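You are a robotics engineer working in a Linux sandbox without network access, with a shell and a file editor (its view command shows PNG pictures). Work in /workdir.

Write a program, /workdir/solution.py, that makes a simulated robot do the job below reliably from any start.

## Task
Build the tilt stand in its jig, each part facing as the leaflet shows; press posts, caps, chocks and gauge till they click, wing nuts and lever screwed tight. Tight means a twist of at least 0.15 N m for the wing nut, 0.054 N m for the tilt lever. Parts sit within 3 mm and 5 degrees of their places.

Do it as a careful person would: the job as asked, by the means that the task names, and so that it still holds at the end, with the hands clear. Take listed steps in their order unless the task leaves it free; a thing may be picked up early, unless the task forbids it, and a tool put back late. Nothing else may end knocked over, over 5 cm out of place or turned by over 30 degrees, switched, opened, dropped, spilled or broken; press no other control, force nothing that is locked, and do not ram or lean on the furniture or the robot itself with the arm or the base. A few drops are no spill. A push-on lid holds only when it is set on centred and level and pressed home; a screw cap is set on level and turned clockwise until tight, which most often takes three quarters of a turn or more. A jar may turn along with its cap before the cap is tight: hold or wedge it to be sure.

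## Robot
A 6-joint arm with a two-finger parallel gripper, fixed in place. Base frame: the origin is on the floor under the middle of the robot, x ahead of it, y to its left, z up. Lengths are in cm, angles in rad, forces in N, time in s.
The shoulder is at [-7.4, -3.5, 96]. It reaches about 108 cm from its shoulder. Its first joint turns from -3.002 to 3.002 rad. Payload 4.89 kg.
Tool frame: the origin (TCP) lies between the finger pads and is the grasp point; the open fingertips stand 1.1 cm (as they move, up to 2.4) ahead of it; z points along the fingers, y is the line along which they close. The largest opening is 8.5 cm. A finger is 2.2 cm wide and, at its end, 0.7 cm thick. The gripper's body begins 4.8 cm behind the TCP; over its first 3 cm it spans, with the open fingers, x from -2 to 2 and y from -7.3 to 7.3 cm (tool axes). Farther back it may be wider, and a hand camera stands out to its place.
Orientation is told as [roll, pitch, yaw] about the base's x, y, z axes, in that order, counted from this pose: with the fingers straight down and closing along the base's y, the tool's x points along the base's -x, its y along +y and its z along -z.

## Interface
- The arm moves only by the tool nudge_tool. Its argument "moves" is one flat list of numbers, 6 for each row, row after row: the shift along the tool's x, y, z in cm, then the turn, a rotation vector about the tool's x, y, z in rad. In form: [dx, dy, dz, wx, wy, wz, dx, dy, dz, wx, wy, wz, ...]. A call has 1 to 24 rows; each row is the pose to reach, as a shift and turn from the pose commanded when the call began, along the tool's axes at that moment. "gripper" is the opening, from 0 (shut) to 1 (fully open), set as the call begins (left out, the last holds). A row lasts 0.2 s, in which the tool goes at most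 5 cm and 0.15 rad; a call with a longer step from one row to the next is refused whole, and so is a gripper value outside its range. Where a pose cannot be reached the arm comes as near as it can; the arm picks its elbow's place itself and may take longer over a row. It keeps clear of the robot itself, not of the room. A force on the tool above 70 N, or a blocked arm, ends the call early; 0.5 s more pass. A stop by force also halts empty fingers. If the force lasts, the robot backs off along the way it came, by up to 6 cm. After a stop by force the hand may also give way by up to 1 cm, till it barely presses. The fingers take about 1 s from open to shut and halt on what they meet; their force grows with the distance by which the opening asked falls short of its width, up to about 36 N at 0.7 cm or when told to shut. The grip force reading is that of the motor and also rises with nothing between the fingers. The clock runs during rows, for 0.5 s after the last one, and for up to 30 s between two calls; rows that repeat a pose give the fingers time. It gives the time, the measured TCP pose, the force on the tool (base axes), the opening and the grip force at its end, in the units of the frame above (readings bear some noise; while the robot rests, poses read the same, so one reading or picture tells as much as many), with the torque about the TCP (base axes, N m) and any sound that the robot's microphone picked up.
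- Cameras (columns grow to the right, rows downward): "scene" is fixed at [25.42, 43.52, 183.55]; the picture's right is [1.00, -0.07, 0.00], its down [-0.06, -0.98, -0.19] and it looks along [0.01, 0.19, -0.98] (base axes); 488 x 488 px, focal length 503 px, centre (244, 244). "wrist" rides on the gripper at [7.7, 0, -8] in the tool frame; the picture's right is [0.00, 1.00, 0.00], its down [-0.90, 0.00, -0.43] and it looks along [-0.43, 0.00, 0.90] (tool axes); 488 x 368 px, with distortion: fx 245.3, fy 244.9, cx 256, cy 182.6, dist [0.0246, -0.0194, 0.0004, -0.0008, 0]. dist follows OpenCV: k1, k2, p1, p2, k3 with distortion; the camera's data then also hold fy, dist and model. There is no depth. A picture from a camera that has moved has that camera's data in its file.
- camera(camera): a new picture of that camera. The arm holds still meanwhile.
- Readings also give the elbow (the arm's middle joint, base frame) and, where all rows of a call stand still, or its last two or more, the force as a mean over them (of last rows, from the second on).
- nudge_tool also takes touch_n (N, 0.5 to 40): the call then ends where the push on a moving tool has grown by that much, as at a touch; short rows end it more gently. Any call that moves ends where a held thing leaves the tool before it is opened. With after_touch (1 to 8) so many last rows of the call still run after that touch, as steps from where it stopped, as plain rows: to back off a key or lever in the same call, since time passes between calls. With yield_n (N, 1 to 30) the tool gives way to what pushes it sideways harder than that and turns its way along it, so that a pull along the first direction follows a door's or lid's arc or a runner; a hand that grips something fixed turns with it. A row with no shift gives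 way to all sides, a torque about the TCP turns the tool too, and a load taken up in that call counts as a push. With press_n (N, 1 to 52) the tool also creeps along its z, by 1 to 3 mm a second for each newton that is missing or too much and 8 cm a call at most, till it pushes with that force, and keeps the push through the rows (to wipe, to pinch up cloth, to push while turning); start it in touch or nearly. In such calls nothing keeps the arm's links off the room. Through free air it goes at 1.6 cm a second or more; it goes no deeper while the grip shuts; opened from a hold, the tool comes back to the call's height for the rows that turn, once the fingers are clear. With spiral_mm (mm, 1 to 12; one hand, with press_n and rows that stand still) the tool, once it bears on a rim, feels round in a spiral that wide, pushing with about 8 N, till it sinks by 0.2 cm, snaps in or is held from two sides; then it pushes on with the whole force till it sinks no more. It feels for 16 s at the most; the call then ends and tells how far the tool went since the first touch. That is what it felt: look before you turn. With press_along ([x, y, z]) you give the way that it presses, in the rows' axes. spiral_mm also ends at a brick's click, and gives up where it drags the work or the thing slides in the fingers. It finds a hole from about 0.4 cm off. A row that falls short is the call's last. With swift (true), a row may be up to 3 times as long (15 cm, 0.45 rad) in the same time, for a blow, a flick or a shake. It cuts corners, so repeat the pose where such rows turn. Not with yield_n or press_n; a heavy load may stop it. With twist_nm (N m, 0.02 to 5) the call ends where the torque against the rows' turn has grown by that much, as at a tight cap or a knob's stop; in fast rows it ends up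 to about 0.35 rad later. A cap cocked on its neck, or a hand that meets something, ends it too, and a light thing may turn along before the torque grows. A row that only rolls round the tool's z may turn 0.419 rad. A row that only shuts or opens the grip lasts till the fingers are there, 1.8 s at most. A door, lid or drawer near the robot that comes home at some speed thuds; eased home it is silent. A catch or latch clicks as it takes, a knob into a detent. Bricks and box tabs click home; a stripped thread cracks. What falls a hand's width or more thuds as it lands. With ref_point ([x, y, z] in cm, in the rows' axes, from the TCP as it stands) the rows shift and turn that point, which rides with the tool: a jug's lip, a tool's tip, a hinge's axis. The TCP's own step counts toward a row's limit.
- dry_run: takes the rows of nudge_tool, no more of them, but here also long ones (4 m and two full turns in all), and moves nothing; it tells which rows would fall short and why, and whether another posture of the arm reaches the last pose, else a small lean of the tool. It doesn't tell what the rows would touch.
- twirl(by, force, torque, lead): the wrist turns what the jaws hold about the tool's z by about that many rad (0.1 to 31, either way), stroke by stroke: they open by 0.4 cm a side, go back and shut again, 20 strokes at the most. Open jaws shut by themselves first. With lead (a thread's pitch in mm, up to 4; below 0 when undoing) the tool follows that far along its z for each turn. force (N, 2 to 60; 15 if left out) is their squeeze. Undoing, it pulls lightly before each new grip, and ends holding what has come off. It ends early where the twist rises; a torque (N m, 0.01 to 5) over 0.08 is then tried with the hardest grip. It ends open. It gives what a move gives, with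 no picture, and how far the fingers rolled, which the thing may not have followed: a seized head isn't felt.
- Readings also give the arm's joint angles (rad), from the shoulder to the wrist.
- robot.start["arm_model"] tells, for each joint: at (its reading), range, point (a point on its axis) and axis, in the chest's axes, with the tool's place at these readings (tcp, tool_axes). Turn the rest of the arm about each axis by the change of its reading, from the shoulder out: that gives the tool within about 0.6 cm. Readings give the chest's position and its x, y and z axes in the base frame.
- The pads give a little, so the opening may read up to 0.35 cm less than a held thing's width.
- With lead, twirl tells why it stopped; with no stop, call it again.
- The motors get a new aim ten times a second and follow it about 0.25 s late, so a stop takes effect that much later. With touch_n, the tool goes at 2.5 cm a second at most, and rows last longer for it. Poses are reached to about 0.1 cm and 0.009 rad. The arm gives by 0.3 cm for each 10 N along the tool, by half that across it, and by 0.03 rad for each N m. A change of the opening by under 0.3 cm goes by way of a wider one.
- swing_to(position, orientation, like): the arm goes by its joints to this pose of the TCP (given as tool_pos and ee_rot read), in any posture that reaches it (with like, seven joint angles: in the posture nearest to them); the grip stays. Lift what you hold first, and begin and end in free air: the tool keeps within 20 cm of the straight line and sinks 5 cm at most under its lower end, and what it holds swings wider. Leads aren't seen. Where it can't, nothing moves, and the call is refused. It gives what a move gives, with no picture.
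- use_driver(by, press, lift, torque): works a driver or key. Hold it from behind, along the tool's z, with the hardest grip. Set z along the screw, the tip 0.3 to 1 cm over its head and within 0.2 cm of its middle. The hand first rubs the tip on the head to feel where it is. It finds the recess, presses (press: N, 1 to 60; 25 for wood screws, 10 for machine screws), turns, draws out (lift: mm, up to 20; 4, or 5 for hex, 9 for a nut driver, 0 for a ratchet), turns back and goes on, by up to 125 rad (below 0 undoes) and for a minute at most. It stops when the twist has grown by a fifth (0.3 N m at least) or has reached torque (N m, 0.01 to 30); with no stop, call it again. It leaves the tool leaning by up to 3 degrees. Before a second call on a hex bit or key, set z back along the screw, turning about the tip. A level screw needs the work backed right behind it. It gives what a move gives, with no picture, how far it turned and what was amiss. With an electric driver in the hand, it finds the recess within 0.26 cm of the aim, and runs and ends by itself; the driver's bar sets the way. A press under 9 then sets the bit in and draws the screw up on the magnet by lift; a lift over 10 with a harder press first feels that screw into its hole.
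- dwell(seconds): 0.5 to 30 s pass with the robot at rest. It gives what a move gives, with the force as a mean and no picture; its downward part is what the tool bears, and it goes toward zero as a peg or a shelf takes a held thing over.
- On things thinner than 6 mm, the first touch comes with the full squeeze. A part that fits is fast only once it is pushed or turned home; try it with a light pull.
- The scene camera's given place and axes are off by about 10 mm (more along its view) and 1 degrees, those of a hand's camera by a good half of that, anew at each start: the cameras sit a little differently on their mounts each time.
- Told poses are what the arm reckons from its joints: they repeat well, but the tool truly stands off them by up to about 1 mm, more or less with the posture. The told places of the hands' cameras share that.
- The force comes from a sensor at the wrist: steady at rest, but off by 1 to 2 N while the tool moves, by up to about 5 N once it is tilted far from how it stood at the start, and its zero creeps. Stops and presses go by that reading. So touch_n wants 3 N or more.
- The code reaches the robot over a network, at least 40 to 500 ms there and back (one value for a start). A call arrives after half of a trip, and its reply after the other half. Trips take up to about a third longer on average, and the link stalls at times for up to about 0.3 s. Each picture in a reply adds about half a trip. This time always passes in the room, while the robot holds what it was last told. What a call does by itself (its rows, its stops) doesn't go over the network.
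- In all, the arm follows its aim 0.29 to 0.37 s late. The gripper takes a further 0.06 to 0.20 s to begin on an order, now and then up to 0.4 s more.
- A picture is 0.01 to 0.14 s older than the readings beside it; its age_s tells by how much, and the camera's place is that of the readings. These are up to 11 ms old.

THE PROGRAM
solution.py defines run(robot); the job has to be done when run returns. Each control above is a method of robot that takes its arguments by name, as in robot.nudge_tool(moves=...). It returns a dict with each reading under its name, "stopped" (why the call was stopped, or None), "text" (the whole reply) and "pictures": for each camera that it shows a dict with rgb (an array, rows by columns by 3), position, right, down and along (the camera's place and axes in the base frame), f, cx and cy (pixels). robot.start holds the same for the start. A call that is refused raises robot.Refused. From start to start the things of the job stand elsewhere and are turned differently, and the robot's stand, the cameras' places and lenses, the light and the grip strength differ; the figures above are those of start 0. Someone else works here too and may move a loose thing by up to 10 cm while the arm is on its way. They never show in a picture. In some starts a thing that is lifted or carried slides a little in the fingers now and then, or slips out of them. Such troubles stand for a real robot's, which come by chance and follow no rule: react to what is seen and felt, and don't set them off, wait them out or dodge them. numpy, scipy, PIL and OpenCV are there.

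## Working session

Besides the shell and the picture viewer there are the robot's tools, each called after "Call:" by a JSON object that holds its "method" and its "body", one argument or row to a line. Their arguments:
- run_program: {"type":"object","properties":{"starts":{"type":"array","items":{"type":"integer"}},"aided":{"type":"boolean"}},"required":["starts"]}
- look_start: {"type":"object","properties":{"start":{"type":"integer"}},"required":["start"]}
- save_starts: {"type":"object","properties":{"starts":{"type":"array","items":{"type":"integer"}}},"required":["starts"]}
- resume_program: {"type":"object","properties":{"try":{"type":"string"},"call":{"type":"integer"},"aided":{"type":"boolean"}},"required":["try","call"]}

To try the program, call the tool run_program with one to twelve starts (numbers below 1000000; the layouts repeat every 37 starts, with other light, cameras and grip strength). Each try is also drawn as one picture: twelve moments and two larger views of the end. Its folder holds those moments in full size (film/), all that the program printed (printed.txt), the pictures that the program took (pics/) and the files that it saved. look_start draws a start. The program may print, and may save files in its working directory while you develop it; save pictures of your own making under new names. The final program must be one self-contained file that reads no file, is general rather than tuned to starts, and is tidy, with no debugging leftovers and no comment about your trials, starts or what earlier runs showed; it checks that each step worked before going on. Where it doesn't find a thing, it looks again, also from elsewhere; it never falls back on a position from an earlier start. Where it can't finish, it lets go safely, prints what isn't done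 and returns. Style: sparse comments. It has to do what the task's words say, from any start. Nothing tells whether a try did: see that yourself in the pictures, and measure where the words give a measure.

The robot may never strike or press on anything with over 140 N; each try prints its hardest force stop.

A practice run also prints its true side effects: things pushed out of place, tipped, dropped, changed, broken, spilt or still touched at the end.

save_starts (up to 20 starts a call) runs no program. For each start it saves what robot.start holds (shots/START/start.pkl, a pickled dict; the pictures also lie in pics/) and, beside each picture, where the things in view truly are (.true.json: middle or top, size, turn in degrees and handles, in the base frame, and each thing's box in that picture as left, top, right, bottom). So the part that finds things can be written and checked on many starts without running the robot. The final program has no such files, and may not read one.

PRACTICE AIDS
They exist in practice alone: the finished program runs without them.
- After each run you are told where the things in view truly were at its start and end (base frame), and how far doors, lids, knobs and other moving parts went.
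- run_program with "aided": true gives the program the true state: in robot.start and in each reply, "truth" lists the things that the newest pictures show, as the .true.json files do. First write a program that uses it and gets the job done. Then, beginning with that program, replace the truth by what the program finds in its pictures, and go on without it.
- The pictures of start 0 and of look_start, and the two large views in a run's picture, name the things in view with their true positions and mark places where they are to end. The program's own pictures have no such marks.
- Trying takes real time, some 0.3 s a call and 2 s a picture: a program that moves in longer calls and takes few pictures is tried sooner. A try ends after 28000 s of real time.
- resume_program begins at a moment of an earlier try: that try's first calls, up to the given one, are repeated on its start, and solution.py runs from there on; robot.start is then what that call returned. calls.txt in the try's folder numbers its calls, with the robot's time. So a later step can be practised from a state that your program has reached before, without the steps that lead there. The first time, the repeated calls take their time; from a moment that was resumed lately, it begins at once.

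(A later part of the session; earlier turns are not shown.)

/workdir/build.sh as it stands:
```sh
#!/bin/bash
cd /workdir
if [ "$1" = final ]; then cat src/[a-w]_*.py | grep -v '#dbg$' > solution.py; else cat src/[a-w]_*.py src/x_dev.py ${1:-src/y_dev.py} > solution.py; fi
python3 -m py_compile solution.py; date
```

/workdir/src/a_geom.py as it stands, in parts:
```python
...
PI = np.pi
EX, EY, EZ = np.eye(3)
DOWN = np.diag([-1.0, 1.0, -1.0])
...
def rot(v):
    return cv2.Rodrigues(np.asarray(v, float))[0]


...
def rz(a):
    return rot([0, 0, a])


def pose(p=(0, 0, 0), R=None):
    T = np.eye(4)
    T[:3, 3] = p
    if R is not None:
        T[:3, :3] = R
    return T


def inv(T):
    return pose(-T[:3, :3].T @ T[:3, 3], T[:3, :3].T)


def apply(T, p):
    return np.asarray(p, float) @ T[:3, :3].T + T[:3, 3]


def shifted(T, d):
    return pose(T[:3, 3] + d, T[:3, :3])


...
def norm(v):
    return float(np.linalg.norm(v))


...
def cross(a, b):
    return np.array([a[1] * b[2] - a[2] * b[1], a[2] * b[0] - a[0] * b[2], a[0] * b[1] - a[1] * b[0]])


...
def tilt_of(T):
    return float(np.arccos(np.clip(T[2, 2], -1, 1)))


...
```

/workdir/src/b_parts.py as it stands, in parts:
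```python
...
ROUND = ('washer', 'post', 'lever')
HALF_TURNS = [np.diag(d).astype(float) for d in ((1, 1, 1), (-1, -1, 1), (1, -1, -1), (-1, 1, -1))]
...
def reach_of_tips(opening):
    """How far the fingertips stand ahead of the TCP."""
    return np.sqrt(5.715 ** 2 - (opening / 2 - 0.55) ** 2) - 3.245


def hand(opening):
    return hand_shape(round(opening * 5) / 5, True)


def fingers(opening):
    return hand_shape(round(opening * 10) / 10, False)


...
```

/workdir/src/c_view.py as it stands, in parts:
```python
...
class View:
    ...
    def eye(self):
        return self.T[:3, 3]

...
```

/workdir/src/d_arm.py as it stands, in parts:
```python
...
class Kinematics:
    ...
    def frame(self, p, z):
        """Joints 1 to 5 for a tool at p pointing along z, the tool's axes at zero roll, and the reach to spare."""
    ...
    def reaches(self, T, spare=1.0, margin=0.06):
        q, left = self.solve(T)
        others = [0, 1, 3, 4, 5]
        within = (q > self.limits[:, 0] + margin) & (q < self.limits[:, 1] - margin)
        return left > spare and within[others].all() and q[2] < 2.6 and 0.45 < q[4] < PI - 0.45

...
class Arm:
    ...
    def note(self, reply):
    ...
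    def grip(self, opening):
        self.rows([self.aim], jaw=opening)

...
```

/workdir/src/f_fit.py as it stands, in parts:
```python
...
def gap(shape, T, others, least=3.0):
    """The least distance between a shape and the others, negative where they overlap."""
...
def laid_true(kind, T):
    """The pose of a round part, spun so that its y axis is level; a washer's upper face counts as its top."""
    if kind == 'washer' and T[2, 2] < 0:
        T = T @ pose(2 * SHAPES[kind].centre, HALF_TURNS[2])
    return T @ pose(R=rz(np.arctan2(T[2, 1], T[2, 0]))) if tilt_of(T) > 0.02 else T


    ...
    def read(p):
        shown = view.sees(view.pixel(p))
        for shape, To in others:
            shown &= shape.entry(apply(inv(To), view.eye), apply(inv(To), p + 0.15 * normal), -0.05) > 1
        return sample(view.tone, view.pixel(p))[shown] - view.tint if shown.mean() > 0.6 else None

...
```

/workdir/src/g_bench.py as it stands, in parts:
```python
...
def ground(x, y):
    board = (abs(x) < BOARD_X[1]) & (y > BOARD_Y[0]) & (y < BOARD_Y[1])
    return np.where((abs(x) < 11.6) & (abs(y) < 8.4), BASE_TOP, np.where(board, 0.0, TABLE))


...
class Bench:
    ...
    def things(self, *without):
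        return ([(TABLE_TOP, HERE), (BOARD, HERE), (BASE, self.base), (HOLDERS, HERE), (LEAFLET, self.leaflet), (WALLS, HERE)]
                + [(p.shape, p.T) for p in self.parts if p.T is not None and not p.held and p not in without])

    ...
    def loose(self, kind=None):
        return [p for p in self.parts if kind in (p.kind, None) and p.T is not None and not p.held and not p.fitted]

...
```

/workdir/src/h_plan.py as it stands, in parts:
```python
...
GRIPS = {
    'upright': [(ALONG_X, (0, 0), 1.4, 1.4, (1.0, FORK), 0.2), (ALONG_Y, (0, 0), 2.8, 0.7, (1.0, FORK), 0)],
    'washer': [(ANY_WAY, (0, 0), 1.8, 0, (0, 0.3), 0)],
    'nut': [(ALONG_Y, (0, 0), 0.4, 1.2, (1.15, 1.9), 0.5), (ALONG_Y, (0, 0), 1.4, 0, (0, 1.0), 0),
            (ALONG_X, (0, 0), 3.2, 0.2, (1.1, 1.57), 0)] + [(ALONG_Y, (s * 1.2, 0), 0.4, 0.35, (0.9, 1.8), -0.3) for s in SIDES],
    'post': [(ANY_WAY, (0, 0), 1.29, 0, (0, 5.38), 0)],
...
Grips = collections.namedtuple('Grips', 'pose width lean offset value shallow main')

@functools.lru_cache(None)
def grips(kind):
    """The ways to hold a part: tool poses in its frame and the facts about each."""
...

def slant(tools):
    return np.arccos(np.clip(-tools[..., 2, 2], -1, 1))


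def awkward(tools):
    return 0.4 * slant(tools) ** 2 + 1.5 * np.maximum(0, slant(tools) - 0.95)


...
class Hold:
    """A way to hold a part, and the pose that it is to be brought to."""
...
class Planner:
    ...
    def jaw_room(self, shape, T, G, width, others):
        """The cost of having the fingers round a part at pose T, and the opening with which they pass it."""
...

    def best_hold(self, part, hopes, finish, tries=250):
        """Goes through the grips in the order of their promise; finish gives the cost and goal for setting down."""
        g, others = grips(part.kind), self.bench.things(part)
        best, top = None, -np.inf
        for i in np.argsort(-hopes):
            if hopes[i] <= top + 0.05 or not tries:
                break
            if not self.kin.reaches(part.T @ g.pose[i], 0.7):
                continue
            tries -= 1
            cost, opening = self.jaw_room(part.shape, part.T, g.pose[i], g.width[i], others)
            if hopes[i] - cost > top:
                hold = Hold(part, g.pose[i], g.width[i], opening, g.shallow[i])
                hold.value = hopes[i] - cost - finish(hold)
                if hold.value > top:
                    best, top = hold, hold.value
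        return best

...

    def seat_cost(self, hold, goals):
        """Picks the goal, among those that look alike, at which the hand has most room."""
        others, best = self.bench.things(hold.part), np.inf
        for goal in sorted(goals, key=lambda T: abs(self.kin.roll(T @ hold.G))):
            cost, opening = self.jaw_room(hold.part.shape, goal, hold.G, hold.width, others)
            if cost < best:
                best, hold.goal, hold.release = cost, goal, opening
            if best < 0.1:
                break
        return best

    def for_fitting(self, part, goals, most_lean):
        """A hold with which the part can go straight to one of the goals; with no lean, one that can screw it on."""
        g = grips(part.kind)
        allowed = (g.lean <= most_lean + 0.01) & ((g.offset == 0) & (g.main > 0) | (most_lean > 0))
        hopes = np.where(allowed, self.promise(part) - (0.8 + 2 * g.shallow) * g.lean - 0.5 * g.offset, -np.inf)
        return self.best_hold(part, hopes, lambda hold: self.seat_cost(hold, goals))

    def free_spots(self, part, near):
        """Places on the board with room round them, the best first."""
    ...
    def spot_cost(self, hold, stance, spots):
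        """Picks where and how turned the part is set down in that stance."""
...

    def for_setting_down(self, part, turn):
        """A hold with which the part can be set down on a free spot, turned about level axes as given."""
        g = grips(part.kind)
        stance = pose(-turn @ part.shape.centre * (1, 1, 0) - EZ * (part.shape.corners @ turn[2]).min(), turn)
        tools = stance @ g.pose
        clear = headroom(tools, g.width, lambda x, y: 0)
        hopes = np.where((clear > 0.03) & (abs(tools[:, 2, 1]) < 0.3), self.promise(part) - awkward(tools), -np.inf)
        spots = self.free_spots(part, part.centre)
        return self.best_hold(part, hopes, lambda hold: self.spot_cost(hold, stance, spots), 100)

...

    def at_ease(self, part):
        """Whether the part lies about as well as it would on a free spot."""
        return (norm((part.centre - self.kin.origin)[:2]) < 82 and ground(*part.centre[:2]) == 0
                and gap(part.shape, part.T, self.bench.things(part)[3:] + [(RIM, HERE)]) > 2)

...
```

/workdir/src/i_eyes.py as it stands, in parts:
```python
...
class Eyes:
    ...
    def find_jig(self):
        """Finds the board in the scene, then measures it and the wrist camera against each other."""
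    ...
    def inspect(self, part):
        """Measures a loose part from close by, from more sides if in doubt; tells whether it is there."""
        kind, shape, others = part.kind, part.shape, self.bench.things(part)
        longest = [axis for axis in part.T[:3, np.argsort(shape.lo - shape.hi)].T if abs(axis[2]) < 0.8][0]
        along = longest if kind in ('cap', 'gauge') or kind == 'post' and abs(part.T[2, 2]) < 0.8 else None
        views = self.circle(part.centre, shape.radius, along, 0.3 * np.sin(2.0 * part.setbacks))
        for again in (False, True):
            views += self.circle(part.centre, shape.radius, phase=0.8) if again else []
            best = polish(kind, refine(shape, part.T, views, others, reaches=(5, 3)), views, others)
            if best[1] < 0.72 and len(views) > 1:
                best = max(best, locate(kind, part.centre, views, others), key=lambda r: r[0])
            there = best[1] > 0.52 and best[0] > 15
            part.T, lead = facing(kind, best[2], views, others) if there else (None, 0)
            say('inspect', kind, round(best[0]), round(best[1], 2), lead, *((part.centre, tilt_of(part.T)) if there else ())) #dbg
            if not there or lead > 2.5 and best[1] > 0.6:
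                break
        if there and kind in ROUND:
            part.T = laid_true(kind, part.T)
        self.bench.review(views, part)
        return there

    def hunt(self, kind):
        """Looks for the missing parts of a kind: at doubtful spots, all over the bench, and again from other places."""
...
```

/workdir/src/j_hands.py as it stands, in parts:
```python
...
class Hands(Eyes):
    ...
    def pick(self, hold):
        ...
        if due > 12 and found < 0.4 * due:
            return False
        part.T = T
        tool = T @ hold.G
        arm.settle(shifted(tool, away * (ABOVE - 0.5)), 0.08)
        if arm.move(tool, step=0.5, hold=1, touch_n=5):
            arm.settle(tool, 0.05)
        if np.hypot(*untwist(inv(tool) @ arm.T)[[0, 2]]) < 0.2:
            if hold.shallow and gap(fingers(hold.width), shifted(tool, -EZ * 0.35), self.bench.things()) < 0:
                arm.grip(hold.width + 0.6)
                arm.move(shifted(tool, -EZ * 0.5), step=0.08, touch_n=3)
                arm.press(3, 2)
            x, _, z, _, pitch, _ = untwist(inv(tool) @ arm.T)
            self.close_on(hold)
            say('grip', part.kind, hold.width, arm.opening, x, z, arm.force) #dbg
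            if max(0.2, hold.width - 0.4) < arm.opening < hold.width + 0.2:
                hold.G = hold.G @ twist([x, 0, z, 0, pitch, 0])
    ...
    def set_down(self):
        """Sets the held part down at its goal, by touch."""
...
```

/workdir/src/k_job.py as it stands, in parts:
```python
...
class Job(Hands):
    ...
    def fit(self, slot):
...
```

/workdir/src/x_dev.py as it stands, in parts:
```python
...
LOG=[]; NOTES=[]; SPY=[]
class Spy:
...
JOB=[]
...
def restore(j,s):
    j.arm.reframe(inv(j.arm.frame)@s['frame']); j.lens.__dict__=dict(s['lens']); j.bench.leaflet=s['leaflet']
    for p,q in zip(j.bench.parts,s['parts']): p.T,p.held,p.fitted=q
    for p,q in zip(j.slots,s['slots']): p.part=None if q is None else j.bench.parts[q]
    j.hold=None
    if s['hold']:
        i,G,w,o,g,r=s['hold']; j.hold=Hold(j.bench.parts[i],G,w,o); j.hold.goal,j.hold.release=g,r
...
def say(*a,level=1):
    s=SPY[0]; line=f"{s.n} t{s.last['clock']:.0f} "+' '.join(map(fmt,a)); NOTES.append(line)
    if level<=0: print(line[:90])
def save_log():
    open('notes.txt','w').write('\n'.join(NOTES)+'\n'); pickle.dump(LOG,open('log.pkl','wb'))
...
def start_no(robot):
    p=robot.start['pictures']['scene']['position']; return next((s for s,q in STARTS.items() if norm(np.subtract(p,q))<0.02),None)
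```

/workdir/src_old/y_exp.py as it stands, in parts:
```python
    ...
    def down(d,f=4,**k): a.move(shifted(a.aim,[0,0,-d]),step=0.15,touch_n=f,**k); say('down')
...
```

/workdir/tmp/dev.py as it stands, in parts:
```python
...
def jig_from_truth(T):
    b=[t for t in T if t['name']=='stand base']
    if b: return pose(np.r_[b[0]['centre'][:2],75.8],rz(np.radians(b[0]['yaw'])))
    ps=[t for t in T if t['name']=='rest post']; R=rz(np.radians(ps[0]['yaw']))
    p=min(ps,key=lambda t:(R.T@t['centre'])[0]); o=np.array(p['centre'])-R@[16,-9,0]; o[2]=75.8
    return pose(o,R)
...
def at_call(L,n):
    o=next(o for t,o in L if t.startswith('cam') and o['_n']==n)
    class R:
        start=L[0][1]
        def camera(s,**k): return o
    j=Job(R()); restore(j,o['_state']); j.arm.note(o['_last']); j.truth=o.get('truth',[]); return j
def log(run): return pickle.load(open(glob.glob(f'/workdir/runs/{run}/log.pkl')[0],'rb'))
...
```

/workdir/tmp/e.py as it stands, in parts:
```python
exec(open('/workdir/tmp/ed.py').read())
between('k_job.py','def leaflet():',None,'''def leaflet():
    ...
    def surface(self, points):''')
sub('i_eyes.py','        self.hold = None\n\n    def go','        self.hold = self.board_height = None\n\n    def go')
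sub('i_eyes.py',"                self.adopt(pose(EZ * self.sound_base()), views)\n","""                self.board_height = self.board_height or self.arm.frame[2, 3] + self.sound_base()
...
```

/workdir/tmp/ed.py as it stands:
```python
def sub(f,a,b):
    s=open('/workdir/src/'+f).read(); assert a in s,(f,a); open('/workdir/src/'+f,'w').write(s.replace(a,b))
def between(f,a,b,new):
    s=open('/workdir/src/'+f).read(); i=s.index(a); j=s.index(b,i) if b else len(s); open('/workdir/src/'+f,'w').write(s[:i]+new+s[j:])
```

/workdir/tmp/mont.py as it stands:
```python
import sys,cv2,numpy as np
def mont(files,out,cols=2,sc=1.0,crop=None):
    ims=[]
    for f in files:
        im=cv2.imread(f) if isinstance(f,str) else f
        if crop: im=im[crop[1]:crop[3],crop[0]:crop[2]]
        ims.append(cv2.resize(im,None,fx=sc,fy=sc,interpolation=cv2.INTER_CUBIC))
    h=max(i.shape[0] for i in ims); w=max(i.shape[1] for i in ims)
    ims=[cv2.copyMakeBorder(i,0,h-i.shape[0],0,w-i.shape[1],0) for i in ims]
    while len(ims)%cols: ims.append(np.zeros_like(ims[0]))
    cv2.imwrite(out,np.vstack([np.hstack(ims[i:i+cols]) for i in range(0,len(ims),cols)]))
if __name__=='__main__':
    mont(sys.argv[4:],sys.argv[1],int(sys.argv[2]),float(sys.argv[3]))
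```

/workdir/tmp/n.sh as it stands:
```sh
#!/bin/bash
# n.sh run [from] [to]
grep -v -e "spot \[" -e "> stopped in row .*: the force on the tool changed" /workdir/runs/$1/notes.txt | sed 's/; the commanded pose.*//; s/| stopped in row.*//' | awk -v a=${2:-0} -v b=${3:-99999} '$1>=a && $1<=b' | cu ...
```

```bash
cd /workdir && cp -r src tmp/src_015 && cat > tmp/e1.py <<'EOF'
exec(open('/workdir/tmp/ed.py').read())
between('h_plan.py','@functools.lru_cache(None)\ndef grips','def slant(tools)','''def grip_value(spread, bite, offset):
    return np.log(spread + 0.05) + 0.5 * min(bite, 0.8) - 2 * max(0, 0.7 - bite) - 0.3 * abs(offset)


@functools.lru_cache(None)
def grips(kind):
    """The ways to hold a part by its faces: tool poses in its frame and the facts about each."""
    poses, facts = [], []
    for row, (ways, middle, width, half, heights, worth) in enumerate(GRIPS[kind]):
        u, h = (a.ravel() for a in np.meshgrid(np.linspace(-half, half, 15), np.linspace(*heights, 25)))
        low = kind in ('washer', 'platform') and np.ptp(heights) < 0.7
        for lean in np.arange(-23, 25) * PI / 24:
            z, x = np.array([0, -np.sin(lean), -np.cos(lean)]), np.array([0, -np.cos(lean), np.sin(lean)])
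            along, across = u * z[1] + h * z[2], u * x[1] + h * x[2]
            centre = across.mean()
            for offset in (0, -0.4, 0.4, -0.8, 0.8, -1.3, 1.3):
                beside = abs(across - centre - offset) < 1.0
                if not beside.any():
                    continue
                first = along[beside].min()
                for bite in np.r_[0.24:1.3:0.13, 1.5:3.0:0.35]:
                    held = beside & (along < first + bite - 0.08)
                    if bite > np.ptp(along) + 0.6:
                        break
                    spread = np.sqrt(min(along[held].var(), 0.3) + 0.5 * across[held].var())
                    value = worth + grip_value(spread, bite, offset) - 1.5 * max(0, abs(across[held].mean() - centre - offset) - 0.4)
                    G = pose(x * (centre + offset) + z * (first + bite - reach_of_tips(width)), np.array([x, cross(z, x), z]).T)
                    for way, flip in itertools.product(ways, HALF_TURNS[:2]):
                        poses.append(pose((*middle, 0), rz(way)) @ G @ pose(R=flip))
                        facts.append((width, abs(lean), abs(offset) + abs(middle[0]), value, low or bite < 0.7, row == 0))
    return Grips(np.array(poses), *np.array(facts).T)


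def pinches(part):
    """More ways to hold a part, worked out from how it lies: along any level line, at whatever stands out most."""
    points, poses, facts = apply(part.T, part.shape.hull) - part.centre, [], []
    x, y, _ = part.T[:3, abs(part.T[2, :3]).argmin()]
    for yaw, lean in itertools.product(np.arctan2(y, x) + np.arange(20) * PI / 20, np.arange(-3, 4) * 0.25):
        R = rz(yaw) @ rot(EY * lean) @ DOWN
        p = points @ R
        for offset, tip in itertools.product(np.arange(-3, 4) * 0.45, p[:, 2].max() - np.arange(-0.2, 1.3, 0.15)):
            outside = np.maximum(abs(p[:, 0] - offset) - 1.0, p[:, 2] - tip + 0.08)
            held = p[outside < 0]
            if len(held) < 8 or not 0.35 < np.ptp(held[:, 1]) < 5:
                continue
            lo, hi = held[:, 1].min(), held[:, 1].max()
            a, b = held[held[:, 1] < lo + 0.06, ::2], held[held[:, 1] > hi - 0.06, ::2]
            skew = norm(np.max([a.min(0) - b.max(0), b.min(0) - a.max(0), (0, 0)], 0)) / (hi - lo)
            flare = np.ptp(p[outside < 0.25, 1]) - (hi - lo)
            spread = min(0.4, np.sqrt(0.25 * (a.var(0) + b.var(0)).sum()))
            bite = tip - max(a[:, 1].min(), b[:, 1].min())
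            value = grip_value(spread, bite, offset) - 0.2 - 4 * skew - 6 * flare
            tool = pose(part.centre + R @ (offset, (lo + hi) / 2, tip - reach_of_tips(hi - lo)), R)
            for flip in HALF_TURNS[:2]:
                poses.append(inv(part.T) @ tool @ pose(R=flip))
                facts.append((round(hi - lo, 1), PI, abs(offset), value, bite < 0.7, False))
    return Grips(np.array(poses), *np.array(facts).T)


def resemble(tools, T):
    return ((np.linalg.norm(tools[:, :3, 3] - T[:3, 3], axis=1) < 0.6) & (abs(tools[:, :3, 1] @ T[:3, 1]) > 0.97)
            & (tools[:, :3, 2] @ T[:3, 2] > 0.97))


def headroom(tools, widths, floor):
    """For many tool poses at once, how far the corners of the hand stay above the floor."""
    least = np.full(len(tools), -1.0)
    for width in np.unique(widths):
        pick = (widths == width) & (tools[:, 2, 2] < -0.35)
        p = tools[pick, :3, :3] @ hand(width + 0.7).corners.T + tools[pick, :3, 3:]
        least[pick] = (p[:, 2] - floor(p[:, 0], p[:, 1])).min(1)
    return least


''')
between('h_plan.py','    def best_hold','    def seat_cost','''    def best_hold(self, part, g, hopes, finish, tries=250):
        """Goes through the grips in the order of their promise; finish gives the cost and goal for setting down."""
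        tools, others = part.T @ g.pose, self.bench.things(part)
        best, top, queue = None, -np.inf, hopes.copy()
        while tries and queue.max() > top + 0.05:
            i = queue.argmax()
            queue[i] = -np.inf
            if not self.kin.reaches(tools[i], 0.7):
                continue
            tries -= 1
            cost, opening = self.jaw_room(part.shape, part.T, g.pose[i], g.width[i], others)
            if hopes[i] - cost > top:
                hold = Hold(part, g.pose[i], g.width[i], opening, g.shallow[i])
                cost += finish(hold)
                if hopes[i] - cost > top:
                    best, top = hold, hopes[i] - cost
                    hold.value = top
            if cost == np.inf:
                queue -= 0.15 * resemble(tools, tools[i])
        return best

    def promise(self, part, g):
        tools = part.T @ g.pose
        failed = sum(resemble(tools, T) for T in part.failed_grips)
        return np.where(headroom(tools, g.width, ground) > 0, g.value - awkward(tools) - 0.7 * failed, -np.inf)

''')
sub('h_plan.py','''self.promise(part) - (0.8 + 2 * g.shallow) * g.lean - 0.5 * g.offset, -np.inf)
        return self.best_hold(part, hopes,''','''self.promise(part, g) - (0.8 + 2 * g.shallow) * g.lean - 0.5 * g.offset, -np.inf)
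        return self.best_hold(part, g, hopes,''')
between('h_plan.py','    def for_setting_down','    def at_ease','''    def for_setting_down(self, part, g, hopes, turn):
        """A hold with which the part can be set down on a free spot, turned about level axes as given."""
        stance = pose(-turn @ part.shape.centre * (1, 1, 0) - EZ * (part.shape.corners @ turn[2]).min(), turn)
        tools = stance @ g.pose
        clear = headroom(tools, g.width, lambda x, y: 0)
        hopes = np.where((clear > 0) & (abs(tools[:, 2, 1]) < 0.3), hopes - awkward(tools), -np.inf)
        spots = self.free_spots(part, part.centre)
        return self.best_hold(part, g, hopes, lambda hold: self.spot_cost(hold, stance, spots), 150)

    def for_righting(self, part):
        """A hold that brings the part to a free spot, nearer to upright if that can be done.

        A squat part may be let go aslant, and drops onto its foot.
        """
        tilt, squat = tilt_of(part.T), part.kind in ('nut', 'cap', 'chock')
        leans = [(0.22, 0.4), (0.42, 0.9), (0.56, 1.5)] * squat + [(PI / 2, 2)] * (tilt > 1.9)
        stances = [(np.eye(3), 0)] + [(rot(axis * lean), cost) for lean, cost in leans for axis in (EX, -EX, EY, -EY)]
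        if tilt > 0.2:
            stances.append((part.T[:3, :3], 2.5 + 2 * part.moves + 5 * self.at_ease(part)))
        g = grips(part.kind)
        if squat or part.kind == 'gauge':
            g = Grips(*map(np.concatenate, zip(g, pinches(part))))
        hopes = self.promise(part, g)
        g, hopes, best = Grips(*(a[hopes > -np.inf] for a in g)), hopes[hopes > -np.inf], None
        for turn, cost in stances:
            if len(hopes) and (best is None or hopes.max() - cost > best.value):
                hold = self.for_setting_down(part, g, hopes - cost, turn)
                if hold and (best is None or hold.value > best.value):
                    best = hold
        return best

''')
sub('j_hands.py','gap(fingers(hold.width), shifted(tool, -EZ * 0.35), self.bench.things()) < 0','gap(fingers(hold.width + 0.6), shifted(tool, -EZ * 0.4), self.bench.things()) < 0')
EOF
python3 tmp/e1.py; cat > tmp/t_plan.py <<'EOF'
exec(open('/workdir/tmp/dev.py').read())
def desc(p,hold): return hold and ' '.join(map(fmt,('w',hold.width,hold.opening,'val',hold.value,'slants',slant(p.T@hold.G),slant(hold.goal@hold.G),'to tilt',tilt_of(hold.goal),'y',hold.G[:3,1],'tip',apply(hold.G,EZ*reach_of_tips(hold.width)),hold.shallow)))
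for run,n in (('015_start0',260),('015_start31',287),('015_start15',296),('015_start8',212),('015_start0',229)):
    L=log(run); ns=[o['_n'] for t,o in L if t.startswith('cam') and o['_n']>n]
    j=at_call(L,ns[0]); p=[p for p in j.bench.loose('nut')][0]
    t=time.time(); hold=j.plan.for_righting(p)
    print(run,desc(p,hold),round(time.time()-t,1))
EOF
python3 tmp/t_plan.py; grep -E "plan False" runs/015_start10/notes.txt runs/015_start26/notes.txt | cut -c1-170 | sed -n '1,3p;13,15p'
```

```text
015_start0 w 1.1 2.3 val -5.088 slants 0.25 1.197 to tilt 0.42 y [-0.854 -0.253 -0.454] tip [-1.267 -0.478 1.8] 1 3.6
015_start31 w 1.1 2.3 val -4.844 slants 0.25 1.176 to tilt 0.42 y [-0.849 -0.269 -0.454] tip [-1.244 -0.524 1.8] 1 1.5
015_start15 w 1.9 3.1 val -3.607 slants 0 0 to tilt 1.579 y [-0.002 -0.008 1] tip [0.09 0.287 0.954] 0 2.1
015_start8 w 3.2 4.4 val -1.805 slants 0 0 to tilt 0 y [0.988 -0.156 0] tip [0.141 0.889 0.698] 0 6.3
015_start0 w 3.2 4.4 val -4.65 slants 0.035 0.524 to tilt 1.571 y [-1 0 0] tip [0 -0.019 1.786] 1 2.7
runs/015_start10/notes.txt:243 t444 plan False 3.2 4.4 4.4 value -4.278 slant 0.393 0.613 G [0 -1.618 3.15] to [-18 -9.793 0.153] 0.22
runs/015_start10/notes.txt:492 t868 plan False 1.6 2.8 2.8 value -2.09 slant 0.008 0.008 G [0 0 -1.185] to [-29.996 1.994 1.765] 3.134
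runs/015_start10/notes.txt:518 t907 plan False 1.6 2.8 2.8 value -3.59 slant 0.008 0.008 G [0 0 -1.185] to [-29.994 2.003 1.761] 3.134
runs/015_start10/notes.txt:753 t1252 plan False 1.6 2.8 2.8 value -3.59 slant 0.013 0.013 G [0 0 -1.185] to [-29.988 2 1.762] 3.128
runs/015_start26/notes.txt:371 t674 plan False 1.38 2.58 2.58 value -2.153 slant 0 0 G [0 0 -1.448] to [-30 10 1.356] 3.141
runs/015_start26/notes.txt:391 t708 plan False 1.38 2.58 2.58 value -3.653 slant 0 0 G [0 0 -1.448] to [-30 10 1.356] 3.141
```

```bash
cd /workdir && cat > tmp/e2.py <<'EOF'
exec(open('/workdir/tmp/ed.py').read())
sub('h_plan.py','''    for yaw, lean in itertools.product(np.arctan2(y, x) + np.arange(20) * PI / 20, np.arange(-3, 4) * 0.25):
        R = rz(yaw) @ rot(EY * lean) @ DOWN''','''    for k, lean in itertools.product(range(20), np.arange(-4, 5) * 0.18):
        R = rz(np.arctan2(y, x) + k * PI / 20) @ rot(EY * lean) @ DOWN''')
sub('h_plan.py','- 0.2 - 4 * skew - 6 * flare','- 3 * skew - 6 * flare - (2 if k % 10 else 0.2)')
sub('h_plan.py','p[:, 2].max() - np.arange(-0.2, 1.3, 0.15)','p[:, 2].max() - np.arange(-0.2, 1.3, 0.12)')
EOF
python3 tmp/e2.py; python3 tmp/t_plan.py; ls runs/015_start0; sed -n '258,262p' runs/015_start0/calls.txt | cut -c1-100; cat src/y_exp.py | head -20
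```

```text
015_start0 w 2.2 3.4 val -5.061 slants 0 1.162 to tilt 0.42 y [-0.958 -0.288 0] tip [-0.519 0.021 1.401] 1 3.7
015_start31 w 2.2 3.4 val -5.571 slants 0 1.154 to tilt 0.42 y [-0.95 -0.312 0] tip [-0.504 -0.013 1.853] 1 2.1
015_start15 w 1.9 3.1 val -3.569 slants 0 0 to tilt 1.579 y [-0.002 -0.008 1] tip [0.054 0.172 0.953] 1 2.4
015_start8 w 0.4 1.1 val -3.953 slants 0.262 0.042 to tilt 0.22 y [-0 -1 0] tip [2.52 -0 1.448] 1 9.2
015_start0 w 3.2 4.4 val -4.661 slants 0 0.493 to tilt 1.571 y [-1 0.015 0.008] tip [0.006 0.005 1.974] 1 3.4
calls.txt
film
film.png
log.pkl
notes.txt
pics
printed.txt
solution.py
258 432.7 s camera
259 435.3 s nudge_tool
260 435.4 s camera
261 437.6 s nudge_tool
262 437.6 s camera
def washer_test(job,order):
    arm=job.arm; job.find_jig(); part=job.fetch(job.slots[2]); job.put_back()
    for v in order:
        if not job.inspect(part):
            job.hunt('washer'); say('lost it',level=-1); return
        x,y,z=part.T[:3,3]
        tool=arm.kin.with_roll(np.array([x,y,z+reach_of_tips(2.5)]),-EZ,0)
        job.go(shifted(tool,EZ*1.5),2.5); arm.settle(shifted(tool,EZ*0.6)); arm.move(shifted(tool,-EZ*0.5),step=0.1,touch_n=3)
        z0=arm.T[2,3]-tool[2,3]
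        if v=='a': arm.grip(1.6)
        if v=='b': arm.grip(1.4)
        if v=='c': arm.rows([shifted(arm.aim,-EZ*0.2)]*2); arm.grip(1.5)
        if v=='d': arm.rows([arm.aim]*3,press_n=10); arm.rows([arm.aim]*6,press_n=10,jaw=0)
        if v=='e': arm.grip(1.6); arm.grip(0)
        if v=='f': arm.grip(0)
        if v=='g': arm.grip(1.7); arm.grip(1.35); arm.grip(1.0)
        r=(arm.opening,SPY[0].last['gripper_force'],arm.force[2],arm.T[2,3]-tool[2,3])
        arm.move(shifted(arm.aim,EZ*2),step=1,hold=2); o=arm.opening; job.snap()
        if v in 'ab' and o>1: arm.grip(0); o=(o,arm.opening)
        say('VARIANT',v,z0,*r,'lifted',o,level=-1)
```

```bash
cd /workdir && cat > tmp/e3.py <<'EOF'
exec(open('/workdir/tmp/ed.py').read())
between('h_plan.py','def pinches','def resemble','''def pinches(part):
    """More ways to hold a part, worked out from how it lies: across its whole width, along any level line."""
    points, poses, facts = apply(part.T, part.shape.hull) - part.centre, [], []
    x, y, _ = part.T[:3, abs(part.T[2, :3]).argmin()]
    for k, lean in itertools.product(range(20), np.arange(-6, 7) * 0.13):
        R = rz(np.arctan2(y, x) + k * PI / 20) @ rot(EY * lean) @ DOWN
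        p = points @ R
        lo, hi = p[:, 1].min(), p[:, 1].max()
        faces = p[p[:, 1] < lo + 0.04, ::2], p[p[:, 1] > hi - 0.04, ::2]
        first, middle = max(face[:, 1].min() for face in faces), np.mean([face[:, 0].mean() for face in faces])
        for offset, bite in itertools.product(np.arange(-4, 5) * 0.3, np.r_[0.17:0.9:0.1, 1.1, 1.4]):
            a, b = (face[(abs(face[:, 0] - middle - offset) < 0.95) & (face[:, 1] < first + bite)] for face in faces)
            if len(a) and len(b):
                skew = norm(np.max([a.min(0) - b.max(0), b.min(0) - a.max(0), (0, 0)], 0)) / (hi - lo)
                spread = min(0.4, np.sqrt(0.25 * (a.var(0) + b.var(0)).sum()))
                edge = max(0.4, *(abs(face[:, 0].mean() - middle - offset) for face in (a, b))) - 0.4
                value = grip_value(spread, bite, offset) - 1.5 * edge - 3 * skew - (0.5 if k % 10 else 0.2)
                tool = pose(part.centre + R @ (middle + offset, (lo + hi) / 2, first + bite - reach_of_tips(hi - lo)), R)
                for flip in HALF_TURNS[:2]:
                    poses.append(inv(part.T) @ tool @ pose(R=flip))
                    facts.append((round(hi - lo, 1), PI, abs(offset), value, bite < 0.7, False))
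    return Grips(np.array(poses), *np.array(facts).T)


''')
EOF
python3 tmp/e3.py; python3 tmp/t_plan.py; cat > tmp/t2.py <<'EOF'
exec(open('/workdir/tmp/dev.py').read())
for run,n in (('015_start0',260),('015_start31',287),('015_start15',296),('015_start8',212),('015_start0',229),('015_start32',240),('015_start34',215)):
    L=log(run); ns=[o['_n'] for t,o in L if t.startswith('cam') and o['_n']>n]
    j=at_call(L,ns[0]); p=[p for p in j.bench.loose('nut')][0]
    J=jig_from_truth(L[0][1]['truth'])
    tr=[t for t in j.truth if 'nut' in t['name']]
    t=min(tr,key=lambda t:norm(apply(inv(J),t['centre'])-p.centre))
    print(run,p.centre,apply(inv(J),t['centre']),t.get('size'),t.get('tilt'),j.arm.frame[2,3])
EOF
python3 tmp/t2.py
```

```text
015_start0 w 3.2 4.4 val -5.333 slants 0 1.162 to tilt 0.42 y [-0.958 -0.288 0] tip [0.153 -0.508 1.608] 1 3.2
015_start31 w 3.2 4.4 val -6.621 slants 0 1.154 to tilt 0.42 y [-0.95 -0.312 0] tip [0.183 -0.557 2.201] 1 1.5
015_start15 w 1.9 3.1 val -3.596 slants 0 0 to tilt 1.579 y [-0.002 -0.008 1] tip [0.053 0.295 0.952] 0 1.9
015_start8 w 3.2 3.9 val -3.23 slants 0 0 to tilt 0 y [0.988 -0.156 0] tip [0.094 0.594 0.468] 0 9.6
015_start0 w 3.2 4.4 val -4.69 slants 0 0.493 to tilt 1.571 y [-1 0.015 0.008] tip [0.005 0.096 1.756] 1 2.4
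015_start0 [-12.09  -15.084  -1.17 ] [-12.1 -15.1  -1.1] [3.2, 1.4, 1.9] 90 75.83594478567557
015_start31 [  1.45  -15.     -1.117] [  1.5 -15.   -1.1] [3.2, 1.4, 1.9] 90 75.83651421381859
015_start15 [-36.847 -12.133  -1.18 ] [-36.821 -12.041  -1.1  ] [3.2, 1.4, 1.9] 90 75.85651972548527
015_start8 [-34.98    4.855  -0.852] [-35.002   4.738  -0.9  ] [3.2, 1.4, 1.9] 0 75.76591106363686
015_start0 [-12.507 -15.412  -1.226] [-12.5 -15.4  -1.2] [3.2, 1.4, 1.9] 119 75.83594478567557
015_start32 [ -7.978 -14.803  -0.672] [ -8.  -14.8  -0.7] [3.2, 1.4, 1.9] 30 75.8051281379654
015_start34 [-14.861 -14.793  -0.74 ] [-14.83  -14.798  -0.7  ] [3.2, 1.4, 1.9] 44 75.8364178478163
```

```bash
cd /workdir && cat > tmp/e4.py <<'EOF'
exec(open('/workdir/tmp/ed.py').read())
sub('i_eyes.py','''        if there and kind in ROUND:
            part.T = laid_true(kind, part.T)
''','''        if there:
            x, y, z = apply(part.T, shape.corners).T
            part.T = shifted(laid_true(kind, part.T) if kind in ROUND else part.T, EZ * np.clip((np.minimum(ground(x, y), 0) - z).max(), 0, 0.1))
''')
EOF
python3 tmp/e4.py
cat > tmp/mk_res.py <<'EOF'
# mk_res.py run call nslots -> src/y_res.py with embedded state
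import sys,pickle,base64,zlib
run,n,k=sys.argv[1],int(sys.argv[2]),int(sys.argv[3])
L=pickle.load(open(f'/workdir/runs/{run}/log.pkl','rb'))
o=next(o for t,o in L if t.startswith('cam') and o['_n']==n)
st={a:b for a,b in L[0][1].items() if a not in('pictures','truth')}
last={a:b for a,b in o['_last'].items() if a not in('pictures','truth')}
blob=base64.b64encode(zlib.compress(pickle.dumps((st,last,o['_state'])))).decode()
open('/workdir/src/y_res.py','w').write(f'''
def run(robot):
    import base64,zlib
    st,last,s=pickle.loads(zlib.decompress(base64.b64decode("{blob}")))
    robot=Spy(robot); robot.start=dict(st,truth=robot.start.get('truth',[])); LOG[0]=('start',robot.start); robot.last=last
    job=Job(robot); JOB.append(job); restore(job,s); job.arm.note(last); job.arm.aim=job.arm.T; job.board_height=job.arm.frame[2,3]
    try:
        for slot in [s for s in job.slots if s.part is None][:{k}]: job.fit(slot); say('DONE',slot.name,level=0)
    except Exception: NOTES.append(traceback.format_exc()); print(NOTES[-1][-400:])
    finally: print('cpu',round(time.process_time()),'real',round(time.time()-robot.t0)); save_log()
''')
EOF
python3 tmp/mk_res.py 015_start0 260 1 && ./build.sh src/y_res.py
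```

```text
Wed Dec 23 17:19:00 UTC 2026
```

Call:
{"method": "resume_program", "body": {
  "try": "015_start0",
  "call": 260,
  "aided": true
}}

```text
start 0: the program ran to its end; ended at 645 s after 114 calls; force stops 0; side effects: none; picture: runs/016_start0/film.png
truly, at the start (base frame, cm): bearing upright middle [9.0, 56.0, 77.1], turned 94.0 degrees; thick washer middle [3.2, 61.5, 76.8], turned 0.0 degrees; bearing upright middle [-9.0, 75.6, 78.0], turned -127.0 degrees; thick washer middle [3.2, 67.7, 76.8], turned 0.0 degrees; tilt platform middle [50.3, 80.4, 78.0], turned 0.0 degrees; wing nut middle [16.6, 84.6, 76.7], turned -55.0 degrees; rest post middle [45.0, 62.5, 78.5], turned 0.0 degrees; wing nut middle [16.5, 56.1, 74.6], turned 4.0 degrees; rest post middle [50.0, 62.5, 78.5], turned 0.0 degrees; bearing cap middle [8.6, 72.4, 76.5], turned -124.0 degrees; wheel chock middle [-9.8, 81.1, 74.8], turned 106.0 degrees; bearing cap middle [-9.8, 67.3, 74.7], turned -165.0 degrees; wheel chock middle [5.3, 80.8, 76.6], turned -10.0 degrees; angle gauge middle [24.3, 56.5, 75.5], turned 172.0 degrees; tilt lever middle [66.4, 70.1, 74.9], turned 118.0 degrees
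truly, at the end (base frame, cm): bearing upright middle [20.2, 73.2, 79.8], turned 0.0 degrees; thick washer middle [37.8, 76.7, 77.6], turned -8.0 degrees; bearing upright middle [37.9, 73.1, 79.8], turned 0.0 degrees; thick washer middle [20.3, 76.8, 77.6], turned 24.0 degrees; tilt platform middle [50.3, 80.4, 78.0], turned 0.0 degrees; wing nut middle [20.2, 76.7, 78.7], turned -167.0 degrees; rest post middle [45.0, 62.5, 78.5], turned 0.0 degrees; wing nut middle [37.8, 76.7, 78.7], turned 5.0 degrees; rest post middle [50.0, 62.5, 78.5], turned 0.0 degrees; bearing cap middle [8.6, 72.4, 76.5], turned -124.0 degrees; wheel chock middle [-9.8, 81.1, 74.8], turned 106.0 degrees; bearing cap middle [-9.8, 67.3, 74.7], turned -165.0 degrees; wheel chock middle [5.3, 80.8, 76.6], turned -10.0 degrees; angle gauge middle [24.3, 56.5, 75.5], turned 172.0 degrees; tilt lever middle [66.4, 70.1, 74.9], turned 118.0 degrees; stand base middle [29.0, 71.5, 77.3], turned 0.0 degrees
20 t467 pick failed [0.153 0.009 -0.205 0 0.004 -0.002] [1.49 0.131 1.64]
114 t644 DONE right wing nut
cpu 14 real 333
```

```bash
cd /workdir && W=190 tmp/n.sh 016_start0; ls runs/016_start0/pics | head -40
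```

```text
6 t442 inspect nut 90 0.71 inf [-12.096 -15.08 -1.185] 1.556
6 t442 plan False 3.2 4.4 4.4 value -4.929 slant 0.65 0.906 G [-0.543 1.801 2.399] to [-18 -10 0] 0
8 t450 last look [0.011 -0.025 0.15 0.005 -0.005 -0.001] 77 103
18 t463    > stopped in row 1: the held thing left the tool
19 t465 grip nut 3.2 0 0.072 0.147 [1.461 -1.739 4.26]
20 t467 pick failed [0.153 0.009 -0.205 0 0.004 -0.002] [1.49 0.131 1.64]
27 t477 inspect nut 23 0.4 0
33 t485 inspect nut 96 0.73 inf [-12.815 -14.216 -0.851] 0
33 t485 plan False 3.2 4.4 4.4 value -3.18 slant 0.26 0.26 G [-0.21 -1.323 2.856] to [-18 -10 0] 0
35 t493 last look [0.003 -0.046 0.002 0.001 0 -0.003] 80 97
46 t507 grip nut 3.2 3.21 -0.044 0.035 [1.14 0.15 0.8]
49 t510 feel 62 0.83 [0.032 0.026 -0.018 0.006 -0.006 0.004]
51 t514 set down 0.005 [1.4 0.301 0.5]
59 t525 inspect nut 110 0.77 inf [-17.986 -9.95 0.948] 0
59 t525 plan True 0.4 1.6 1.6 value -0.108 slant 0 0 G [-0 0 3.729] to [8.85 5.2 1.97] 0
61 t530 last look [0.02 0.009 0.005 -0.001 -0 0.003] 70 83
71 t543 grip nut 0.4 0.39 0.034 0.37 [0.38 0.28 5.11]
74 t549 feel 18 0.56 [-0.003 -0.004 0.006 0 -0.008 0.009]
74 t549 host [-0.03 0.024 0.007 -0 -0.001 -0.003] 281 297
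79 t556 down 0 0.908 0.98 [-0.6 0.6 1.2] [0.045 0.015]
81 t557 feel 19 0.57 [0.015 -0.034 -0.004 -0.002 0 0.015]
81 t557 host [-0.033 0.026 0.009 -0 -0.001 -0.004] 278 300
86 t564 down 1 0.615 0.98 [0.3 0 0.5] [0.036 -0.014]
87 t569 started 0.525 [-0.101 1.6 3.3] [0.16 -0.02 0.02]
90 t580 stroke 0 False 2.941 0.445 0.39 [-0.999 -1.5 4.1] [0.09 -0.02 0.01]
93 t591 stroke 1 False 2.943 0.335 0.39 [-0.3 0.4 4.2] [0.23 0 0.03]
96 t602 stroke 2 False 2.943 0.255 0.39 [-0.6 1.3 4] [0.13 0.03 0.02]
99 t614 stroke 3 False 2.948 0.145 0.39 [0.599 1.8 2.6] [0.27 0.04 0.03]
102 t625 stroke 4 False 2.942 0.065 0.39 [-0.001 2.7 2.6] [0.15 -0.04 0.04]
105 t632    > stopped in row 3: the torque grew by the amount asked
105 t632 stroke 5 True -2.667 0.055 0.39 [0.3 1 0.6] [-0.06 0.03 -0.14]
111 t641 tight [0.147 0.197 0.237 0.277 0.337 0.447] [0.02 -0.01 0 0.01 0 0]
114 t644 SITS right wing nut [-0.019 -0.01 0.057 -0 -0 -0.008] 72 87
114 t644 DONE right wing nut
299_wrist.json
299_wrist.png
301_wrist.json
301_wrist.png
303_wrist.json
303_wrist.png
306_wrist.json
306_wrist.png
308_wrist.json
308_wrist.png
324_wrist.json
324_wrist.png
326_wrist.json
326_wrist.png
328_wrist.json
328_wrist.png
330_wrist.json
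330_wrist.png
332_wrist.json
332_wrist.png
334_wrist.json
334_wrist.png
337_wrist.json
337_wrist.png
351_wrist.json
351_wrist.png
358_wrist.json
358_wrist.png
360_wrist.json
360_wrist.png
362_wrist.json
362_wrist.png
364_wrist.json
364_wrist.png
378_wrist.json
378_wrist.png
385_wrist.json
385_wrist.png
420_wrist.json
420_wrist.png
```

```bash
cd /workdir && cat > tmp/e5.py <<'EOF'
exec(open('/workdir/tmp/ed.py').read())
sub('j_hands.py','''            if hold.shallow and gap(fingers(hold.width + 0.6), shifted(tool, -EZ * 0.4), self.bench.things()) < 0:
''','''            if hold.shallow and (part.kind == 'platform' or gap(fingers(hold.width), shifted(tool, -EZ * 0.4), others) < 0):
''')
EOF
python3 tmp/e5.py
python3 - <<'EOF'
import pickle
L=pickle.load(open('/workdir/runs/016_start0/log.pkl','rb'))
for t,o in L[12:22]:
    if 'tool_pos' in o: print(o['_n'],t,{k:v for k,v in o['_kw'].items() if k not in('moves','press_along')},o['tool_pos'],o['opening'],o['gripper_force'],o['force'],o['stopped'])
EOF
cat > src/y_exp.py <<'EOF'
def run(robot):
    robot=Spy(robot); job=Job(robot); JOB.append(job); s=start_no(robot); plan=job.plan; arm=job.arm
    close=job.close_on
    def gentle(hold):
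        arm.grip(hold.width-0.1); a=arm.opening; arm.grip(hold.width-0.42); say('gentle',a,arm.opening,SPY[0].last['gripper_force'])
    try:
        job.find_jig(); job.hunt('nut')
        part=min(job.bench.loose('nut'),key=lambda p:tilt_of(p.T)+norm(p.centre-arm.kin.origin)*0.01)
        trial=0
        for k in range(11):
            if part.T is None or not job.inspect(part):
                job.hunt('nut'); part=min(job.bench.loose('nut'),key=lambda p:norm(p.centre-last)); continue
            last=part.centre; tilt=tilt_of(part.T); job.close_on=close; part.failed_grips=[]
            if abs(tilt-1.57)>0.15:
                say('STATE',tilt,level=0)
                if trial>=3: break
                g=grips('nut'); hold=plan.for_setting_down(part,g,plan.promise(part,g),rot(EX*1.5))
                if not hold: say('no lay',level=0); break
                if job.pick(hold): job.set_down()
                continue
            if trial>=4: break
            v=(s+trial)%4; trial+=1
            g=pinches(part); sl=slant(part.T@g.pose); want=(0,0.26)[v%2]
            hopes=np.where((abs(sl-want)<0.05)&(g.width>3),plan.promise(part,g),-np.inf)
            holds=[h for h in (plan.for_setting_down(part,g,hopes,rot(a*(0.56,0.42)[v%2])) for a in (EX,-EX)) if h]
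            if not holds: say('no hold',v,level=0); continue
            hold=max(holds,key=lambda h:h.value)
            if v>1: job.close_on=gentle
            ok=job.pick(hold); o=arm.opening
            if ok: job.set_down()
            say('TRIAL',v,ok,o,hold.value,slant(hold.goal@hold.G),level=0)
    except Exception: NOTES.append(traceback.format_exc()); print(NOTES[-1][-300:])
    finally: save_log()
EOF
./build.sh src/y_exp.py
```

```text
12 nudge_tool {} [17.27, 54.79, 76.59] 4.44 0.1 [1.5, 0.3, 1.3] None
13 nudge_tool {} [17.31, 54.91, 76.67] 4.44 0.1 [1.6, 0.9, 0.7] None
14 nudge_tool {} [17.42, 54.87, 76.58] 4.44 0.0 [1.3, 0.8, 1.2] None
15 nudge_tool {'gripper': 0.4470588235294118} [17.42, 54.87, 76.58] 3.84 0.1 [1.2, 0.7, 1.3] None
16 nudge_tool {'touch_n': 3} [17.31, 54.88, 76.48] 3.84 0.0 [1.7, 1.0, 1.4] stopped in row 6: the force on the tool changed by as much as was asked; the commanded pose now lies on the row's line, as far along as the tool got
17 nudge_tool {'press_n': 3} [17.31, 54.89, 76.46] 3.84 0.2 [1.9, 1.3, 3.3] None
18 nudge_tool {'gripper': 0.35294117647058826} [17.38, 54.74, 76.52] 3.0 0.0 [1.8, 0.3, 1.2] stopped in row 1: the held thing left the tool; the commanded pose is now the measured one
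19 nudge_tool {'gripper': 0.0} [17.38, 54.64, 76.68] 0.0 25.9 [1.2, -2.9, 5.5] None
20 nudge_tool {'gripper': 0.5176470588235295} [17.38, 54.62, 76.69] 4.41 0.1 [1.5, 0.2, 1.6] None
21 nudge_tool {} [17.34, 54.71, 79.7] 4.41 0.0 [1.0, 0.6, 1.1] None
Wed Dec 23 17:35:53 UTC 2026
```

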